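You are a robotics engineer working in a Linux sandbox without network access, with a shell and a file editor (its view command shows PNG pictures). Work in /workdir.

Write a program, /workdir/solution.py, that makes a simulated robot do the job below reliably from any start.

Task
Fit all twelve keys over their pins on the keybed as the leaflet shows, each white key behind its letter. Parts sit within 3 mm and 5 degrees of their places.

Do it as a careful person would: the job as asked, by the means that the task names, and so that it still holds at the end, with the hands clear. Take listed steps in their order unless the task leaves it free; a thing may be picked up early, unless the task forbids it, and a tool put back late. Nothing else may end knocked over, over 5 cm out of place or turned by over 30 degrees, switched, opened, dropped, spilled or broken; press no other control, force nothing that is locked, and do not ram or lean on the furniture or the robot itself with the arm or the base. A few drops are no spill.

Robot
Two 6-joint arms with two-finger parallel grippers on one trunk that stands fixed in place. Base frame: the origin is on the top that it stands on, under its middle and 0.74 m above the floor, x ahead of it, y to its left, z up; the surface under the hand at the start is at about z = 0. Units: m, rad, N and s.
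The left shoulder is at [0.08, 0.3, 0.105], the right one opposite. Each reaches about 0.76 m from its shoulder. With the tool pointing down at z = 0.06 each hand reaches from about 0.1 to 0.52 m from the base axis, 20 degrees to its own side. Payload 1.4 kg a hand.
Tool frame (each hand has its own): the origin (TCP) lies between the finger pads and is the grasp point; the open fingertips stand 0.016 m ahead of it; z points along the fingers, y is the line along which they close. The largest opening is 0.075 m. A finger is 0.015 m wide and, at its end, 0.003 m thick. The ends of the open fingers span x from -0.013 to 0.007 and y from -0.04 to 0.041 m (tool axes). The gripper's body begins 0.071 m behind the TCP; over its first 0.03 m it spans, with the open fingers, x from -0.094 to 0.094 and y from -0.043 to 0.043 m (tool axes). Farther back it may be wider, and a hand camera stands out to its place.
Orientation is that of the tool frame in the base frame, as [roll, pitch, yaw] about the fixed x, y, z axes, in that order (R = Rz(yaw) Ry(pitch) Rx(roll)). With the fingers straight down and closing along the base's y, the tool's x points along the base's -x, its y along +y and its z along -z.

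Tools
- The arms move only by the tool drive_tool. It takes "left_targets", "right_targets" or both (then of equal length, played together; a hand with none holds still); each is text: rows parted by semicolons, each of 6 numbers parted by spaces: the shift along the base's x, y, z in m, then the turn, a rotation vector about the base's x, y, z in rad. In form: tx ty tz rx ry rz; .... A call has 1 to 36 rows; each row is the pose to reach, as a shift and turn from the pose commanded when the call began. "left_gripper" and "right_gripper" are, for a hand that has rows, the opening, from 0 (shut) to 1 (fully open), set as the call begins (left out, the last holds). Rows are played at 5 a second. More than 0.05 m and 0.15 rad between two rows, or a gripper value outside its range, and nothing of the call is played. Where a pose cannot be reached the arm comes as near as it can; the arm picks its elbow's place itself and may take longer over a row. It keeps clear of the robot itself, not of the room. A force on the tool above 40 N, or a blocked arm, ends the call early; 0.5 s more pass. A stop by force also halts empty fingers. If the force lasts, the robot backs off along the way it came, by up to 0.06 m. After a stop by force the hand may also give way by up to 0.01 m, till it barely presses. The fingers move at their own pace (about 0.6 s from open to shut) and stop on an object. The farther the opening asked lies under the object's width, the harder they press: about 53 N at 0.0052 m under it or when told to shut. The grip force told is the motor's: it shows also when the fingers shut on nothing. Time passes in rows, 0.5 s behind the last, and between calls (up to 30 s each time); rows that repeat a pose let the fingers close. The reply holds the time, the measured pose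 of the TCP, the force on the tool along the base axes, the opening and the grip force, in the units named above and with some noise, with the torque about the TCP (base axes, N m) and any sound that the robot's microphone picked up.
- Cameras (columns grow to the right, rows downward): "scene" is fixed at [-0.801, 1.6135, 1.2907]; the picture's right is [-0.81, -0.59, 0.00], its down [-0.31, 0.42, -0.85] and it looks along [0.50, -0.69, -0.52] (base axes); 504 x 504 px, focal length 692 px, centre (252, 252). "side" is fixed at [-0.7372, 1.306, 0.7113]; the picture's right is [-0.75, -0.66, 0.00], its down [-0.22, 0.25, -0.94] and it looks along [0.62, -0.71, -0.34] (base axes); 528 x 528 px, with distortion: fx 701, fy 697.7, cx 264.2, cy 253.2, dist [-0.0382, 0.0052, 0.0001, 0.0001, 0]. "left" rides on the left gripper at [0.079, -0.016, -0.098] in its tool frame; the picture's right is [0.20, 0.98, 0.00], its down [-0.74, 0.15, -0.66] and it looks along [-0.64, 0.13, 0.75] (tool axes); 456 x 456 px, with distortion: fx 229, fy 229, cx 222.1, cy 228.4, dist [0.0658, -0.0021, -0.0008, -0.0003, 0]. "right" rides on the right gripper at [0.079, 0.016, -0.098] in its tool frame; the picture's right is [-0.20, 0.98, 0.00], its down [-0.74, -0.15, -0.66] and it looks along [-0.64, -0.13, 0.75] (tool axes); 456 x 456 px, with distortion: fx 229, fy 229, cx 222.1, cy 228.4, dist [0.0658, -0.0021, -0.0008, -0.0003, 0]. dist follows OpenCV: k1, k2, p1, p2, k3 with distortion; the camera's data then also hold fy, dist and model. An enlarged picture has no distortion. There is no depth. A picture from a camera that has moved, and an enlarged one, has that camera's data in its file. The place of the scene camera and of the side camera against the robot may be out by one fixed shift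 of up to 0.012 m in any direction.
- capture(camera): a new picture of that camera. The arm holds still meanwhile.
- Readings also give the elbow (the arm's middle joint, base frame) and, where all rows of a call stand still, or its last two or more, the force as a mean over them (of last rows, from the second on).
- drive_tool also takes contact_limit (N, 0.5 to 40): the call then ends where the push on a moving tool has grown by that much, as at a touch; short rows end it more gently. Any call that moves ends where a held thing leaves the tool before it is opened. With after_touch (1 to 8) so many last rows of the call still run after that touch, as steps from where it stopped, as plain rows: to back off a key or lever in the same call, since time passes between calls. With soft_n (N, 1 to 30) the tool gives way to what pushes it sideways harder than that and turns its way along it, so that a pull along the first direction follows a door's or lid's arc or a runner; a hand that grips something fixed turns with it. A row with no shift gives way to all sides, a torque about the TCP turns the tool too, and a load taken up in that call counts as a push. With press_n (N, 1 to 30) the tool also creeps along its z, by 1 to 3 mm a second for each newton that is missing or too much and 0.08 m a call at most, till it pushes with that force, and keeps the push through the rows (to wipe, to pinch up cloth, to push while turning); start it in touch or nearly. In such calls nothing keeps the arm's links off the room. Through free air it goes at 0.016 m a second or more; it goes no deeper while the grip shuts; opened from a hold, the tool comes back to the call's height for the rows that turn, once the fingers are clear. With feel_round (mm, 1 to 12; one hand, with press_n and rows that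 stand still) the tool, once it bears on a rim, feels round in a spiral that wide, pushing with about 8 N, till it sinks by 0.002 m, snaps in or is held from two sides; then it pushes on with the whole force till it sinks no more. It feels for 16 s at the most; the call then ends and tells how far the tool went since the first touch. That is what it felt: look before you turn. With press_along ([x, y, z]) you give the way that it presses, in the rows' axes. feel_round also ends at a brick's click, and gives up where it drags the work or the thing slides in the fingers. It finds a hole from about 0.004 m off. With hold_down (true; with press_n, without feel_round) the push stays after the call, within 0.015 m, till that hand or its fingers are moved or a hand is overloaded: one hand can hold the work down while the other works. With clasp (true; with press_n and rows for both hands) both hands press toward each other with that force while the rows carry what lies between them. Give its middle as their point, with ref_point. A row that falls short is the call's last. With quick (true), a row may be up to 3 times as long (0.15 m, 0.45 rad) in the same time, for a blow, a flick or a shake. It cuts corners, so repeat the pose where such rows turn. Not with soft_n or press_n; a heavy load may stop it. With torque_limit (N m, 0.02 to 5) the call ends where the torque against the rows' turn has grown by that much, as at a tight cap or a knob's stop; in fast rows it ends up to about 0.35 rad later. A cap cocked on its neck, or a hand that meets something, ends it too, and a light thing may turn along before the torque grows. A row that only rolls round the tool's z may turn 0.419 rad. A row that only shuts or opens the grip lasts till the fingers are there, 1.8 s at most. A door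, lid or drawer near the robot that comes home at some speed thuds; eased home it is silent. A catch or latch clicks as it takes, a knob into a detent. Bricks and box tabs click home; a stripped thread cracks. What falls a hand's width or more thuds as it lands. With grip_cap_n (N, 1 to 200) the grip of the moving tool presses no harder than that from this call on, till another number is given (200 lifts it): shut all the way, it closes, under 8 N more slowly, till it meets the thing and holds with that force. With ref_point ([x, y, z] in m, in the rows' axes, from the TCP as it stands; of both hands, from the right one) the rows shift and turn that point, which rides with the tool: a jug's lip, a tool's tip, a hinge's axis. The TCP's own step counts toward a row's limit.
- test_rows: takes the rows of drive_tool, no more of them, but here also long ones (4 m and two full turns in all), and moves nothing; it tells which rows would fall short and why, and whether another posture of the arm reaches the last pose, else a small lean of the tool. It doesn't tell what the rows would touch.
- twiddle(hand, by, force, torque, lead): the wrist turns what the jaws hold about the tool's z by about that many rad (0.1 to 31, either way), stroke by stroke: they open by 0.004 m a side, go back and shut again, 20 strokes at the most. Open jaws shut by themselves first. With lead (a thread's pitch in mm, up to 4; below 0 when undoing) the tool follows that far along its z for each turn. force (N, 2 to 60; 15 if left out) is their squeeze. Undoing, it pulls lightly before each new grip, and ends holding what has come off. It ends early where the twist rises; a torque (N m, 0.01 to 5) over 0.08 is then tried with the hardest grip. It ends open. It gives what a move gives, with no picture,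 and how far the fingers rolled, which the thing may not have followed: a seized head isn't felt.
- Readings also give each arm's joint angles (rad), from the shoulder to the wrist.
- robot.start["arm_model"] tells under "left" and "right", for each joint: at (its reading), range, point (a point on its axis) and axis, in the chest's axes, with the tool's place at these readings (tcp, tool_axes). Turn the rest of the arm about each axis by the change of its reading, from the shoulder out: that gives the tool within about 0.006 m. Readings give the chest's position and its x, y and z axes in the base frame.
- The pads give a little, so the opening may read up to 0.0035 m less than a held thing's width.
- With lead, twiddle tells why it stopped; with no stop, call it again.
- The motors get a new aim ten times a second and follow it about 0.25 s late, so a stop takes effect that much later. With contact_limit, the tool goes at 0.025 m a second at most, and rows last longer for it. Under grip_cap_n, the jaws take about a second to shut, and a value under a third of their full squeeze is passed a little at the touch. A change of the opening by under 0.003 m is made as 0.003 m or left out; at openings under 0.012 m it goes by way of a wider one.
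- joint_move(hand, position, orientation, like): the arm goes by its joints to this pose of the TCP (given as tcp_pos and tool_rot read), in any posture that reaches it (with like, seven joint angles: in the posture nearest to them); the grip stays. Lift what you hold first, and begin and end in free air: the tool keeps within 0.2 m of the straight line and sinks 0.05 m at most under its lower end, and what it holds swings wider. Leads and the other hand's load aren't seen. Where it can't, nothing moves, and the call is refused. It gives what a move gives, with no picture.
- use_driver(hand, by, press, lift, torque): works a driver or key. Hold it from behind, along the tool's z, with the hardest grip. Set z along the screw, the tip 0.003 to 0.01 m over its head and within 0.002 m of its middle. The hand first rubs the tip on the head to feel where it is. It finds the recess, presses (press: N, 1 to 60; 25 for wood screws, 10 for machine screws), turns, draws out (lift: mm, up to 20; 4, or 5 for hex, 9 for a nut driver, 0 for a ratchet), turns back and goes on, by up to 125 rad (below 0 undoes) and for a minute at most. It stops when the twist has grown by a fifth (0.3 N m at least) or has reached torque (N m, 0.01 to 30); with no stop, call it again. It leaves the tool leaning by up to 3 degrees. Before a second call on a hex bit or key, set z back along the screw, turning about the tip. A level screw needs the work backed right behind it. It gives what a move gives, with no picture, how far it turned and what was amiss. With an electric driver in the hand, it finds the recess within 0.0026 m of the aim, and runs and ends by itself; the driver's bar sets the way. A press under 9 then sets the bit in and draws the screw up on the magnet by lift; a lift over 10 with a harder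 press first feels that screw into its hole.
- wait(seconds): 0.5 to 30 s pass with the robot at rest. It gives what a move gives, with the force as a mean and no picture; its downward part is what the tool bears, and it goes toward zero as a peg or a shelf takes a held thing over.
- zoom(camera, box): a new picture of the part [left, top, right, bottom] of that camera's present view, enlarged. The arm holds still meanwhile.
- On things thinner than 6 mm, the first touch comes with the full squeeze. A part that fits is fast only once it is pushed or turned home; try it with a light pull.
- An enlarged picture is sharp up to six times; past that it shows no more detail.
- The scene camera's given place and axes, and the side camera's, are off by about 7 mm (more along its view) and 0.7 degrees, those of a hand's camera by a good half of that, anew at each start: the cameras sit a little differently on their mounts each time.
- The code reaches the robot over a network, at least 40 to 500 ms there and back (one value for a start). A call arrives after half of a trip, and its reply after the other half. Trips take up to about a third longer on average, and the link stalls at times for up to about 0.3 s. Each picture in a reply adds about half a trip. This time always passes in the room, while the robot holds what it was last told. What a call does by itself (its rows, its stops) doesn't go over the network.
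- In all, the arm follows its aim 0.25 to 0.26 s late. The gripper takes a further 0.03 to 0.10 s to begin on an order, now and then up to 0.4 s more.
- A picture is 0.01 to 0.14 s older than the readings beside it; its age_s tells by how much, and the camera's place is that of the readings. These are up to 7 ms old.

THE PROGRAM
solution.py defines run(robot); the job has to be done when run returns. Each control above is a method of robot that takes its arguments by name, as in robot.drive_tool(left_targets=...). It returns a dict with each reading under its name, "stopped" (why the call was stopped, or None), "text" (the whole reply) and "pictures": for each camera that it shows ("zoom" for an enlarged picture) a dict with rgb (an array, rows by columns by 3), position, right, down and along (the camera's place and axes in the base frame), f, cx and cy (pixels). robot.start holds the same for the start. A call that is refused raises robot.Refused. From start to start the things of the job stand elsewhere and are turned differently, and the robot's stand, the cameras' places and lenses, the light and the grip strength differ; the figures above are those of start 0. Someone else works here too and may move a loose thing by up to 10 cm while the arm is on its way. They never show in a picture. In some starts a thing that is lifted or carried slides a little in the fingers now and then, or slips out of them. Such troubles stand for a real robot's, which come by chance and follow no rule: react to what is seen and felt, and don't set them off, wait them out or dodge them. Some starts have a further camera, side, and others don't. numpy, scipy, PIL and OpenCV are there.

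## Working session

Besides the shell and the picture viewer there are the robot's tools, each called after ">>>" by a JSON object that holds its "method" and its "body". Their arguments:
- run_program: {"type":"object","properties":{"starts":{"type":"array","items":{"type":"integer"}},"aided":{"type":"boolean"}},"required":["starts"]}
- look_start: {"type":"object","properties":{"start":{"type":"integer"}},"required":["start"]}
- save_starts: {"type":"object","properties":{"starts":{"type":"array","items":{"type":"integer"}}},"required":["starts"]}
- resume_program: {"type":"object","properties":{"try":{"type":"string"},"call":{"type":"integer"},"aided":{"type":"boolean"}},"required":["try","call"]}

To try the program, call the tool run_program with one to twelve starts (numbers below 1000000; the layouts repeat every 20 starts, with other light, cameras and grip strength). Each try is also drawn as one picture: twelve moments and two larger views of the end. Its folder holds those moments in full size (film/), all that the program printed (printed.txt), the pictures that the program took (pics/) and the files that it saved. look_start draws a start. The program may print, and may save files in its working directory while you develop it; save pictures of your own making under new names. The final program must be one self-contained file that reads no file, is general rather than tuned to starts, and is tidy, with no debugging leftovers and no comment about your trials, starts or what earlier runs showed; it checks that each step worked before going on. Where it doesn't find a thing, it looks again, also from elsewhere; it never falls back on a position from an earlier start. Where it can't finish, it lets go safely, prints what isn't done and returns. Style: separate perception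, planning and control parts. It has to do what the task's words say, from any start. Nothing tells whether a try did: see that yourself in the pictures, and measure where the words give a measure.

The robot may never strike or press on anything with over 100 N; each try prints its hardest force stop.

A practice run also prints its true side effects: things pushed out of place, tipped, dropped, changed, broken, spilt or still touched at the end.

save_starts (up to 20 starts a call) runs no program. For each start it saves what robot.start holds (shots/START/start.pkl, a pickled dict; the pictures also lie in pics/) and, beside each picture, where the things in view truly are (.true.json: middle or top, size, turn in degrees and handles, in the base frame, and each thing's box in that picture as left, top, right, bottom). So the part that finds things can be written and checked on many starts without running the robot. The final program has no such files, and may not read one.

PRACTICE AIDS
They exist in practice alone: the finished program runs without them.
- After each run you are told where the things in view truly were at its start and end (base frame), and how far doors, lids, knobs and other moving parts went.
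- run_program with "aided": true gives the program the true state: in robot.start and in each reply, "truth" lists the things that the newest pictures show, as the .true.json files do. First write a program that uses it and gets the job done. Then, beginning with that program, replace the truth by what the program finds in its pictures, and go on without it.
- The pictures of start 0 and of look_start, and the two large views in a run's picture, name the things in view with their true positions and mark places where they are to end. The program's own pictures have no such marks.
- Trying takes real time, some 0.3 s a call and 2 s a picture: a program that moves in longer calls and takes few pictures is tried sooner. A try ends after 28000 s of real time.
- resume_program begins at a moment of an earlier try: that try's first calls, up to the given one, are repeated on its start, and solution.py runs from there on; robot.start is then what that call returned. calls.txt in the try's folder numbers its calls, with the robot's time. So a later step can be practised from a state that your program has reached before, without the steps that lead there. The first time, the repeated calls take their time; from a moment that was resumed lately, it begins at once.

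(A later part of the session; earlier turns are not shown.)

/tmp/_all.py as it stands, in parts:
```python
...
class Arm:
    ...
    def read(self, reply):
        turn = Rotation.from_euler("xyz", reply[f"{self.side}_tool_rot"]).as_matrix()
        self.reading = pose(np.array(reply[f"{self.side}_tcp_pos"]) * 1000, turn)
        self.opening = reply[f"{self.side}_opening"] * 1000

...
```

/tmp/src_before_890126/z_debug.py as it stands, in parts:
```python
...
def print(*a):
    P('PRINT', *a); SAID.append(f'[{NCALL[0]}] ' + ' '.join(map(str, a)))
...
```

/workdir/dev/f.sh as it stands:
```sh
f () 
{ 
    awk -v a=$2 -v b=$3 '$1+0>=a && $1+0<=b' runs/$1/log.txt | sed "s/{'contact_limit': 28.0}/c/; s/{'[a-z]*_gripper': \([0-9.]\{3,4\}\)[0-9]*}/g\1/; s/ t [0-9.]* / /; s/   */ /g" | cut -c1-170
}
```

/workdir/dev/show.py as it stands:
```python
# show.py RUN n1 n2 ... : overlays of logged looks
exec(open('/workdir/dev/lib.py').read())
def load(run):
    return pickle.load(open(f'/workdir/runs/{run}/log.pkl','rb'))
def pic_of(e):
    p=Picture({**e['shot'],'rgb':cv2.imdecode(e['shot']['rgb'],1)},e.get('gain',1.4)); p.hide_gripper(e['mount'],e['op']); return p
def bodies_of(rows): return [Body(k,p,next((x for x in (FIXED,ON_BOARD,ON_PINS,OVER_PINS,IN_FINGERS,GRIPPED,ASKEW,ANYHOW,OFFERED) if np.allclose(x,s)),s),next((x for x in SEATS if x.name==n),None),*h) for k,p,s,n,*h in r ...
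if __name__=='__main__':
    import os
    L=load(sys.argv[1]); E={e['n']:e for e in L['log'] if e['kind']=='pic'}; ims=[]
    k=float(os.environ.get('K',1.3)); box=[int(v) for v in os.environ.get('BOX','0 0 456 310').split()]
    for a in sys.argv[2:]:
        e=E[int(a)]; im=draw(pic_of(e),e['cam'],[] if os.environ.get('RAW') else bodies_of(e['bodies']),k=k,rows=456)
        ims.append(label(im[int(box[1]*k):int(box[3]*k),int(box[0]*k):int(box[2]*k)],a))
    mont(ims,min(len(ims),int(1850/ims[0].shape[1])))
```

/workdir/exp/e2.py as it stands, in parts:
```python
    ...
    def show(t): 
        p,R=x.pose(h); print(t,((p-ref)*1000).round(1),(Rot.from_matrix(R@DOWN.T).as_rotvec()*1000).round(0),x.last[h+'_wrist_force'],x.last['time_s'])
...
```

```bash
cd /workdir; grep -E "PRINT|stopped|PLAN" runs/028_start424/log.txt | cut -c1-150 | head -120
```

```text
  34 PLAN 1.0s left face 0 station 66 bite 7.7 pitch 8  play 20  
  56 PLAN 9.9s right face 0 station 66 bite 10.0 pitch 8 rev play 20 stopover 
  60 PRINT Key D: the key isn't where it was.
  64 PLAN 13.9s right face 0 station 66 bite 10.0 pitch 8 rev play 20 stopover 
  81 PLAN 0.2s left face 0 station 66 bite 10.0 pitch 8  play 20  
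  90 PRINT DROP fake block
  90 PRINT Key D: the fingers don't get round the key.
  90 PLAN 1.9s left face 0 station 88 bite 10.0 pitch 8  play 20 stopover 
 106 PLAN 0.4s left face 0 station 66 bite 10.0 pitch 8  play 20  
 118 PRINT DROP D (339 93 63) yaw -35
 120 PRINT Key D: the key has slipped from the fingers.
 124 PLAN 0.3s left face 0 station 66 bite 10.0 pitch 8  play 14  
 151 PLAN 0.2s left face 0 station 66 bite 10.0 pitch 8  play 20  
 172 PLAN 0.5s right face 0 station 66 bite 5.0 pitch 20  play 20  
 198 PLAN 0.2s left face 0 station 66 bite 10.0 pitch 2  play 20  
 217 PLAN 0.2s left face 0 station 66 bite 10.0 pitch 8  play 20  
 225 PRINT DROP fake block
 225 PRINT Key A: the fingers don't get round the key.
 225 PLAN 2.7s left face 0 station 88 bite 10.0 pitch 8  play 20 stopover 
 236 PRINT DROP A (308 245 65) yaw -93
 238 PRINT Key A: the key has slipped from the fingers.
 264 PLAN 0.5s left face 0 station 66 bite 10.0 pitch 8  play 20  
 293 PLAN 0.3s right face 0 station 66 bite 7.7 pitch 8  play 20  
 303 PRINT DROP B (266 -179 13) yaw 88
 305 PRINT Key B: the key has slipped from the fingers.
 308 PLAN 0.2s right face 0 station 66 bite 7.7 pitch 8  play 20  
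 335 PLAN 0.3s left face 0 station 45 bite 10.0 pitch 8  play 20  
 346 PRINT DROP black (371 185 72) yaw -35
 348 PRINT Key C sharp: the key has slipped from the fingers.
 352 PLAN 4.0s left face 3 station 45 bite 7.0 pitch 8  play 6.5 stopover 
 368 PLAN 0.2s left face 0 station 45 bite 10.0 pitch 8  play 20  
 390 PLAN 0.3s right face 3 station 104 bite 8.0 pitch 8  play 20  handover
 402 PRINT DROP black (275 -39 67) yaw -12
 404 PRINT Key D sharp: the key has slipped from the fingers.
 408 PLAN 0.3s left face 1 station 104 bite 8.0 pitch 14  play 20  handover
 435 PLAN 2.6s right face 0 station 45 bite 10.0 pitch 8  play 20 stopover 
 454 PLAN 0.2s left face 0 station 45 bite 10.0 pitch 8  play 20  
 479 PLAN 2.4s right face 0 station 45 bite 10.0 pitch 8  play 20 stopover 
 497 PLAN 0.1s left face 0 station 45 bite 10.0 pitch 8  play 20  
 508 PRINT DROP black (384 31 70) yaw -6
 510 PRINT Key F sharp: the key has slipped from the fingers.
 569 PLAN 1.4s right face 0 station 45 bite 10.0 pitch 8  play 20 stopover 
 584 PLAN 0.1s left face 0 station 45 bite 10.0 pitch 20  play 20  
 594 PRINT Key F sharp: the key doesn't look as expected.
 608 PLAN 0.2s left face 0 station 45 bite 10.0 pitch 20  play 20  
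 636 PRINT Key F sharp: something is in the way of the key.
 638 PRINT gripped black (3.0 -0.3 -4.2 3.4 -0.4 4.5)
 642 PLAN 0.1s left face 0 station 45 bite 10.0 pitch 8  play 20  
 660 PRINT Key F sharp: something is in the way of the key.
 666 PLAN 0.2s left face 0 station 45 bite 10.0 pitch 8  play 20  
 672 PRINT DROP fake block
 672 PRINT Key F sharp: the fingers don't get round the key.
 672 PLAN 1.2s left face 0 station 25 bite 10.0 pitch 8  play 20 stopover 
 689 PLAN 0.1s left face 0 station 45 bite 10.0 pitch 8  play 20  
 701 PRINT Key F sharp: the key isn't in the fingers as it was.
 703 PRINT gripped black (-6.5 -0.1 12.1 -5.2 -0.4 -2.7)
 707 PLAN 0.1s left face 0 station 45 bite 10.0 pitch 8  play 20  
 719 PRINT Key F sharp: the key isn't in the fingers as it was.
 721 PRINT gripped black (-9.6 -0.1 7.9 -6.7 -0.2 -14.0)
 725 PLAN 0.2s left face 0 station 45 bite 10.0 pitch 8  play 20  
 736 PRINT slid black (-2.4 0.4 2.0 -2.1 0.5 -4.4)
 740 PRINT slid black (-1.2 -0.2 1.5 -1.2 -0.5 -0.7)
 740 PRINT Key F sharp: something is in the way of the key.
 747 PLAN 0.1s left face 0 station 45 bite 10.0 pitch 8  play 20  
 790 PRINT slid black (1.6 0.0 -2.2 1.8 -0.0 2.5)
 792 PRINT slid black (1.3 0.0 -1.4 1.3 0.1 2.2)
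 815 PRINT Key F sharp: the key doesn't go over its pins.
 817 PRINT DROP black (409 52 69) yaw -8
 818    drive l 2 (-26.8 3.9 1.5 0.7 1.8 -10.1) {'left_gripper': 0.21600000000000003} F (9 -4 5) op 20.1 t 2218.2 stopped in row 2 (left hand): the fo
 825 PLAN 0.2s left face 0 station 45 bite 10.0 pitch 14  play 20  
 842 PRINT Key G sharp: something is in the way of the key.
 848 PLAN 0.1s left face 0 station 45 bite 10.0 pitch 8  play 20  
 875 PLAN 0.1s right face 0 station 45 bite 10.0 pitch 20  play 20  
 884 PRINT DROP black (487 -164 42) yaw 88
 886 PRINT Key A sharp: the key has slipped from the fingers.
 888 PLAN 0.2s right face 0 station 45 bite 10.0 pitch 20  play 20  
 953 PLAN 5.2s left face 0 station 140 bite 7.0 pitch 14  play 14 stopover 
 956 PRINT DROP fake block
 956 PRINT Key G: the fingers don't get round the key.
 956 PRINT Key G: no hand can bring the key to its seat.
1025 PRINT Not done: the keys G, F sharp aren't fitted.
```

```bash
cd /workdir; for r in 890126 420 421 422 423 440 441; do echo == $r; grep -E "PRINT" runs/028_start$r/log.txt | cut -c1-90 | awk '{$2=""; printf "%s |", $0}' | sed 's/the fingers don.t get round the key/NOROUND/g; s/the key has slipped from the fingers/SLIP/g; s/DROP fake block/fake/g'; echo; done
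```

```text
== 890126
96  DROP D (385 111 57) yaw 2 |98  Key D: SLIP. |116  DROP E (385 86 57) yaw 2 |118  Key E: SLIP. |340  fake |340  Key A sharp: NOROUND. |349  DROP black (279 13 69) yaw 81 |351  Key A sharp: SLIP. |438  All twelve keys are fitted. |
== 420
38  fake |38  Key C: NOROUND. |51  slid C (0.4 0.0 -3.4 0.6 -0.1 2.2) |157  DROP F (303 59 72) yaw 82 |159  Key F: SLIP. |174  fake |174  Key F: NOROUND. |246  DROP G (387 107 60) yaw -3 |248  Key G: SLIP. |277  gripped G (4.9 -3.0 0.2 4.9 -3.1 -0.3) |303  fake |303  Key G: NOROUND. |451  fake |451  Key F sharp: NOROUND. |484  DROP black (288 -9 61) yaw -13 |486  Key F sharp: SLIP. |516  fake |516  Key G sharp: NOROUND. |527  DROP black (230 -91 61) yaw 77 |529  Key G sharp: SLIP. |584  fake |584  Key A sharp: NOROUND. |633  All twelve keys are fitted. |
== 421
67  DROP D (287 -110 58) yaw 162 |69  Key D: SLIP. |76  fake |76  Key D: NOROUND. |218  fake |218  Key B: NOROUND. |229  DROP B (246 21 53) yaw 91 |231  Key B: SLIP. |314  fake |314  Key F sharp: NOROUND. |326  DROP black (331 -124 63) yaw 22 |328  Key F sharp: SLIP. |428  All twelve keys are fitted. |
== 422
40  fake |40  Key C: NOROUND. |89  fake |89  Key D: NOROUND. |117  Key D: SLIP. |216  DROP G (386 40 56) yaw 2 |218  Key G: SLIP. |233  fake |233  Key A: NOROUND. |390  DROP black (377 4 66) yaw -12 |392  Key F sharp: SLIP. |401  fake |401  Key F sharp: NOROUND. |535  All twelve keys are fitted. |
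== 423
88  fake |88  Key D: NOROUND. |168  DROP F (438 -128 67) yaw 76 |170  Key F: SLIP. |181  fake |181  Key F: NOROUND. |228  fake |228  Key G: NOROUND. |441  DROP black (227 -152 34) yaw 91 |443  Key G sharp: SLIP. |472  fake |472  Key A sharp: NOROUND. |518  All twelve keys are fitted. |
== 440
197  fake |197  Key A: NOROUND. |252  DROP B (379 43 65) yaw 5 |254  Key B: SLIP. |317  fake |317  Key D sharp: NOROUND. |377  DROP black (275 -22 57) yaw -10 |379  Key F sharp: SLIP. |389  fake |389  Key F sharp: NOROUND. |452  fake |452  Key G sharp: NOROUND. |552  All twelve keys are fitted. |
== 441
48  DROP C (397 114 51) yaw 1 |50  Key C: SLIP. |125  fake |125  Key F: NOROUND. |223  fake |223  Key B: NOROUND. |283  fake |283  Key C sharp: NOROUND. |333  DROP black (424 91 84) yaw -6 |335  Key D sharp: SLIP. |363  fake |363  Key F sharp: NOROUND. |433  fake |433  Key A sharp: NOROUND. |483  All twelve keys are fitted. |
```

```bash
cd /workdir; source dev/f.sh; f 028_start424 505 640 | grep -v "drive" | cut -c1-150
```

```text
 507 look l 1.9s (-0.0 0.5 0.6 -0.1 -0.1 0.1) ke:562/0.96 *bl:63/0.98 hand (-52.1 0.4 -31.9 0.2 8.5 -0.1)
 507 INSERT left F sharp
 508 PRINT DROP black (384 31 70) yaw -6
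 510 PRINT Key F sharp: the key has slipped from the fingers.
 510 SEARCH black <itertools.product object at 0x7ff8e1c56a40>
 510 GO_AND_SEE left (415 55) 0.0 60
 512 look l 3.4s (1.0 -2.0 3.7 -0.2 0.2 0.2) ke:772/0.94 E:22/0.92 C:129/0.98 G:120/0.94 bl:53/0.89 F:46/0.97 bl:75/0.98 D:44/0.97 A:76/0.81 B:84/0.93
 512 GO_AND_SEE left (415 55) 0.0 -60
 514 look l 12.7s (-0.0 1.2 -0.3 0.1 -0.1 0.1) ke:828/0.96 E:42/0.98 C:48/0.96 G:153/0.96 bl:50/0.86 F:91/0.99 bl:100/0.98 D:42/0.97 A:71/0.75 B:82/0.
 514 GO_AND_SEE left (415 55) 0.8 60
 516 look l 12.9s (-1.0 -2.1 1.3 0.1 -0.1 -0.0) ke:761/0.94 E:39/0.97 C:49/0.91 G:122/0.94 bl:24/0.77 F:47/0.97 D:40/0.88 A:93/0.61 B:117/0.98 bl:78/0
 516 GO_AND_SEE left (415 55) 0.8 -60
 518 look l 12.4s (-0.3 1.8 -1.2 0.0 -0.1 -0.3) ke:709/0.92 E:39/0.97 G:67/0.71 bl:50/0.89 F:76/0.93 bl:57/0.98 A:123/0.94 B:102/0.80 bl:41/0.80 
 518 GO_AND_SEE left (415 55) -0.8 60
 520 look l 12.9s (0.9 -0.8 2.1 0.1 -0.0 0.2) ke:592/0.89 C:25/0.94 G:113/0.90 bl:41/0.98 F:41/0.97 bl:86/0.96 D:31/0.96 A:73/0.53 B:79/0.90 bl:66/0.8
 520 GO_AND_SEE left (415 55) -0.8 -60
 522 look l 12.9s (-1.2 1.3 -0.3 -0.0 -0.4 0.8) ke:805/0.92 E:29/0.92 C:81/0.97 G:128/0.96 bl:69/0.90 bl:81/0.98 F:56/0.98 D:74/0.98 A:69/0.87 B:69/0.
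 522 GO_AND_SEE left (355 55) 0.0 60
 524 look l 14.1s (-0.7 -0.7 1.4 -0.3 -0.0 -0.4) ke:899/0.94 C:195/0.99 G:91/0.77 bl:73/0.80 F:25/0.81 bl:45/0.97 D:70/0.95 A:53/0.71 B:127/0.89 bl:33
 524 GO_AND_SEE left (355 55) 0.0 -60
 526 look l 12.2s (-0.2 0.8 -1.8 0.5 -0.4 0.2) ke:882/0.95 E:46/0.98 C:76/0.98 G:128/0.96 bl:49/0.98 bl:31/0.95 F:109/0.99 D:55/0.98 A:74/0.74 B:28/0.
 526 GO_AND_SEE left (355 55) 0.8 60
 528 look l 11.4s (-1.9 -0.2 1.4 -0.3 -0.5 -0.3) ke:892/0.92 E:49/0.98 C:43/0.93 G:126/0.92 F:54/0.98 D:58/0.97 A:98/0.49 B:148/0.77 bl:53/0.98 
 528 GO_AND_SEE left (355 55) 0.8 -60
 530 look l 12.5s (0.9 1.5 -0.7 0.0 0.1 0.0) ke:796/0.90 E:43/0.98 C:50/0.82 G:36/0.68 bl:47/0.91 F:67/0.88 bl:87/0.90 D:37/0.80 A:57/0.89 B:150/0.97 
 530 GO_AND_SEE left (355 55) -0.8 60
 532 look l 14.7s (1.1 -1.1 1.9 0.2 -0.0 0.1) ke:724/0.90 E:30/0.88 C:85/0.95 G:100/0.91 bl:48/0.82 bl:99/0.99 F:53/0.76 D:59/0.95 A:51/0.29 B:69/0.88
 532 GO_AND_SEE left (355 55) -0.8 -60
 534 look l 12.5s (-0.0 1.3 -0.5 -0.1 -0.1 0.2) ke:815/0.94 E:31/0.93 C:96/0.98 G:121/0.96 bl:52/0.64 bl:60/0.98 F:56/0.91 bl:49/0.98 D:57/0.98 A:51/0
 534 GO_AND_SEE left (475 55) 0.0 60
 536 look l 13.5s (-0.0 -0.4 2.0 -0.2 -0.2 -0.3) ke:432/0.98 C:56/0.98 G:75/0.97 bl:32/0.97 F:31/0.96 bl:40/0.94 D:23/0.91 A:35/0.89 B:43/0.97 bl:29/0
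 536 GO_AND_SEE left (475 55) 0.0 -60
 538 look l 14.6s (0.3 0.1 -1.7 0.4 -0.3 0.4) ke:647/0.98 E:29/0.96 G:105/0.98 bl:33/0.97 F:79/0.98 bl:121/0.99 D:26/0.96 A:65/0.90 B:130/0.95 bl:35/0
 538 GO_AND_SEE left (475 55) 0.8 60
 540 look l 12.3s (-0.6 -2.4 0.8 -0.1 0.1 -0.1) ke:610/0.99 E:33/0.96 C:56/0.97 G:86/0.98 bl:51/0.95 F:84/0.98 D:41/0.97 A:51/0.89 B:53/0.98 bl:43/0.9
 540 GO_AND_SEE left (475 55) 0.8 -60
 542 look l 13.2s (0.1 1.5 -0.2 -0.0 -0.1 -0.1) ke:602/0.95 E:36/0.97 G:64/0.71 bl:36/0.97 F:81/0.91 bl:29/0.92 A:114/0.98 B:78/0.98 bl:33/0.88 
 542 GO_AND_SEE left (475 55) -0.8 60
 544 look l 13.6s (1.2 -0.5 0.1 0.0 -0.3 0.1) ke:551/0.90 E:30/0.75 C:22/0.88 G:87/0.98 bl:24/0.84 F:39/0.97 bl:114/0.99 D:38/0.96 A:62/0.81 B:91/0.90
 544 GO_AND_SEE left (475 55) -0.8 -60
 546 look l 13.1s (0.5 1.2 0.3 0.1 -0.0 0.3) ke:677/0.91 E:27/0.88 C:56/0.98 G:128/0.91 bl:53/0.97 F:60/0.86 D:42/0.93 A:41/0.40 B:94/0.92 bl:49/0.92 
 546 GO_AND_SEE left (415 55 38) -0.5
 548 look l 2.2s (-0.6 0.2 -0.1 -0.2 -0.3 0.1) ke:666/0.92 bl:35/0.11 
 548 GO_AND_SEE right (415 55 38) -0.5
 551 look r 2.7s (1.8 0.4 1.8 -0.6 -0.1 0.1) ke:713/0.93 F:22/0.36 bl:34/0.07 
 551 GO_AND_SEE left (415 55 38) 0.1
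 554 look l 2.4s (0.2 -0.1 0.4 -0.1 -0.2 -0.1) ke:736/0.91 A:73/0.54 bl:38/0.69 
 554 GO_AND_SEE right (415 55 38) 0.1
 557 look r 2.2s (-0.8 0.9 -0.8 0.1 -0.3 0.0) ke:776/0.88 G:69/0.70 bl:39/0.11 
 557 GO_AND_SEE left (414 28 38) -0.5
 560 look l 2.4s (1.3 1.0 0.1 0.1 0.0 0.1) ke:633/0.95 bl:46/0.61 
 560 GO_AND_SEE right (414 28 38) -0.5
 563 look r 2.6s (1.4 -0.0 2.0 -0.2 0.2 0.2) ke:769/0.89 G:34/0.67 bl:33/0.61 
 563 GO_AND_SEE left (414 28 38) 0.1
 566 look l 2.1s (-0.1 -0.3 0.3 -0.2 -0.2 -0.1) ke:701/0.90 bl:27/0.23 
 566 GO_AND_SEE right (414 28 38) 0.1
 569 look r 2.2s (-1.2 0.3 -1.2 0.2 -0.3 -0.0) ke:741/0.93 bl:70/0.44 bl:27/0.38 
 569 PLAN 1.4s right face 0 station 45 bite 10.0 pitch 8 play 20 stopover 
 569 PICK right black(214 -153 16) 
 569 REACH_ROUND right black(214 -153 16) 
 571 look r 1.3s (0.4 -0.6 -0.8 0.1 0.0 -0.1) ke:103/0.96 bl:110/0.99 
 573 look r 1.2s (0.4 1.1 -0.4 0.3 -0.3 0.2) ke:37/0.31 bl:111/0.99 
 575 look r 1.2s (0.8 0.2 -0.5 0.1 0.1 0.0) ke:34/0.50 bl:110/0.99 
 578 look r 1.4s (0.6 -1.6 0.8 -0.3 0.3 -0.2) ke:142/0.98 *bl:60/0.98 hand (-52.4 -0.2 -28.7 -0.2 8.2 -0.1)
 578 LAY_DOWN right (301 -82 0)
 580 look r 1.7s (-0.5 1.0 2.6 0.3 -0.1 0.4) ke:640/0.93 G:68/0.45 *bl:57/0.98 hand (-52.5 -0.2 -28.8 -0.2 8.2 -0.0)
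 581 RELEASE right 16
 584 look r 1.4s (1.6 -0.6 0.1 -0.2 0.1 -0.3) ke:373/0.78 G:26/0.20 bl:88/0.99 
 584 PLAN 0.1s left face 0 station 45 bite 10.0 pitch 20 play 20 
 586 PICK left black(360 -84 16) 
 586 REACH_ROUND left black(360 -84 16) 
 588 look l 2.4s (2.0 5.3 1.3 0.5 0.2 -0.1) ke:736/0.87 G:62/0.34 bl:25/0.45 bl:35/0.97 
 590 look l 1.4s (-1.5 -3.1 0.0 -0.5 0.1 -0.0) ke:226/0.90 bl:86/0.99 
 592 look l 1.5s (-0.4 -1.9 -0.3 0.2 -0.0 0.0) ke:338/0.35 G:85/0.18 bl:62/0.98 F:44/0.21 A:25/0.10 UNANCHORED 
 594 look l 2.0s (-0.4 -0.7 0.3 0.0 -0.2 0.0) UNANCHORED EMPTY 
 594 PRINT Key F sharp: the key doesn't look as expected.
 594 ANCHOR left
 594 GO_AND_SEE left (335 67) 0.3
 597 look l 4.0s (-1.7 -2.2 0.9 0.4 -0.3 -0.1) ke:849/0.85 A:68/0.42 B:101/0.60 
 597 GO_AND_SEE left (347 116) -0.2
 599 look l 1.8s (1.1 0.8 0.7 -0.1 -0.1 0.2) ke:871/0.85 A:65/0.26 B:94/0.57 
 599 GO_AND_SEE left (299 158) 0.4
 601 look l 2.0s (-2.4 -0.4 0.4 -0.3 -0.2 -0.2) ke:774/0.82 G:127/0.56 bl:22/0.54 A:115/0.39 B:73/0.59 
 601 GO_AND_SEE left (292 239) 0.0
 603 look l 1.7s (1.0 -2.5 2.1 0.7 -0.0 0.2) ke:722/0.83 G:99/0.39 bl:49/0.69 D:40/0.57 A:70/0.23 B:24/0.60 bl:52/0.70 
 603 SEARCH black <itertools.product object at 0x7ff8e1d11640>
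 603 GO_AND_SEE right (361 -83) 0.0 60
 606 look r 2.5s (-1.0 -0.3 -1.6 0.1 -0.2 -0.0) ke:605/0.85 E:34/0.97 C:36/0.97 G:48/0.12 F:47/0.83 bl:112/0.99 A:33/0.37 B:49/0.98 bl:24/0.72 
 606 GO_AND_SEE right (361 -83) 0.0 -60
 608 look r 13.9s (0.7 2.1 2.0 0.1 0.0 0.2) ke:663/0.78 E:32/0.95 G:98/0.23 F:77/0.61 bl:102/0.99 A:62/0.78 B:173/0.98 +bl:134/0.99 
 608 PLAN 0.2s left face 0 station 45 bite 10.0 pitch 20 play 20 
 609 PICK left black(360 -83 16) 
 609 REACH_ROUND left black(360 -83 16) 
 611 look l 1.8s (1.2 4.5 -2.3 -0.3 0.5 -0.2) ke:473/0.61 G:94/0.06 F:78/0.47 A:36/0.42 B:59/0.21 bl:26/0.65 bl:100/0.96 
 613 look l 1.7s (-0.0 -0.6 0.2 0.1 -0.1 0.0) ke:494/0.64 G:96/0.07 F:78/0.41 A:38/0.21 B:92/0.35 bl:109/0.97 
 615 look l 5.1s (-1.1 -0.8 0.2 -0.0 -0.2 -0.1) ke:452/0.50 E:30/0.65 G:94/0.17 F:71/0.29 A:37/0.30 B:76/0.21 bl:25/0.55 bl:108/0.99 
 617 look l 4.8s (0.0 -0.2 -0.1 0.0 -0.0 0.0) ke:406/0.54 E:31/0.68 G:92/0.19 F:68/0.23 A:31/0.18 B:73/0.36 bl:107/0.91 
 620 look l 2.2s (0.1 0.7 0.0 0.3 0.0 -0.1) ke:581/0.75 G:104/0.14 F:80/0.57 A:58/0.65 B:102/0.59 *bl:61/0.98 hand (-55.6 0.4 -20.5 -0.1 20.6 -0.1)
 620 INSERT left F sharp
 622 look l 2.4s (-0.2 -1.1 1.6 0.0 -0.1 0.2) ke:614/0.86 bl:72/0.51 *bl:53/0.89 hand (-55.5 0.3 -20.4 -0.1 20.5 -0.1)
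 622 at (3.4 -8.2 34.0) (3.4 -7.5 35.4)
 622 ALIGN left (357 58 22) 23.0 (360 49 56)
 624 look l 3.1s (0.1 -0.3 0.4 0.1 -0.1 0.0) ke:615/0.89 G:45/0.23 bl:72/0.68 *bl:49/0.97 hand (-55.6 0.4 -20.4 -0.1 20.6 -0.1)
 624 at (1.5 -1.4 28.3) (1.5 -1.3 29.2)
 626 look l 3.5s (0.6 0.6 0.2 0.0 -0.1 0.2) ke:615/0.87 G:46/0.32 bl:69/0.64 *bl:50/0.97 hand (-55.6 0.4 -20.4 -0.1 20.6 -0.1)
 626 at (1.5 -1.2 28.1) (1.5 -1.3 29.3)
 626 ALIGN left (357 58 22) 13.7 (359 56 50)
 628 look l 3.2s (-0.2 -0.1 0.3 0.0 -0.0 0.0) ke:611/0.85 G:46/0.32 bl:71/0.55 A:54/0.61 *bl:46/0.97 hand (-55.6 0.4 -20.4 -0.1 20.6 -0.1)
 628 at (1.7 -1.0 27.0) (1.7 -1.2 29.5)
 630 look l 3.0s (-0.0 0.3 0.5 0.1 -0.1 -0.1) ke:601/0.86 G:40/0.21 bl:67/0.59 A:60/0.66 *bl:47/0.97 hand (-55.6 0.4 -20.4 -0.1 20.6 -0.1)
 630 at (1.7 -1.0 27.0) (1.6 -1.2 29.5)
 632 look l 3.2s (0.0 0.0 -0.1 0.1 0.0 0.1) ke:614/0.84 G:46/0.23 bl:69/0.57 A:57/0.67 *bl:48/0.93 hand (-55.7 0.3 -19.3 0.1 19.6 -0.1)
 632 at (1.2 -0.8 28.4) (1.1 -1.3 32.1)
 632 ALIGN left (356 58 22) 23.0 (358 57 50)
 634 look l 3.8s (0.1 0.1 0.5 0.1 -0.2 0.0) ke:615/0.87 G:48/0.14 bl:68/0.62 *bl:46/0.89 hand (-55.7 0.3 -19.3 0.1 19.7 -0.2)
 634 at (1.2 -1.0 29.3) (1.2 -1.3 31.8)
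 636 look l 3.2s (0.0 -0.3 0.2 0.1 -0.1 0.1) ke:618/0.87 G:48/0.32 bl:69/0.60 *bl:46/0.92 hand (-55.7 0.4 -19.4 0.1 19.7 -0.1)
 636 at (1.1 -1.1 29.7) (1.1 -1.3 31.7)
 636 PRINT Key F sharp: something is in the way of the key.
 636 PUT_AWAY left
 636 LAY_DOWN left (212 128 0)
 638 look l 2.3s (0.7 3.9 -1.9 0.6 0.0 0.5) ke:506/0.78 G:117/0.34 A:94/0.59 *bl:65/0.98 hand (-54.2 0.1 -25.6 0.1 13.8 -0.2)
 638 PRINT gripped black (3.0 -0.3 -4.2 3.4 -0.4 4.5)
 639 RELEASE left 16
```

```bash
cd /workdir; export OMP_NUM_THREADS=1 OPENBLAS_NUM_THREADS=1; RAW=1 K=1.3 python dev/show.py 028_start424 512 522 532 554 580 588 597 601 622; python - <<'EOF'
exec(open('/workdir/dev/show.py').read().split("if __name__")[0])
L=load('028_start424')
for e in L['log']:
    if e['kind']=='pic' and e['n'] in (507,512,546,569,580,588,597,622,640):
        print(e['n'],[(np.round(np.array(t['middle'])*1000).astype(int).tolist(),t.get('turn',t.get('turned'))) for t in e['truth'] if 'key' in t.get('name','') and 'bed' not in t.get('name','') and abs(t['middle'][1]-0.04)<0.045] if e['truth'] else None)
print(e.keys())
EOF
```

```text
Traceback (most recent call last):
  File "<stdin>", line 5, in <module>
KeyError: 'middle'
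```

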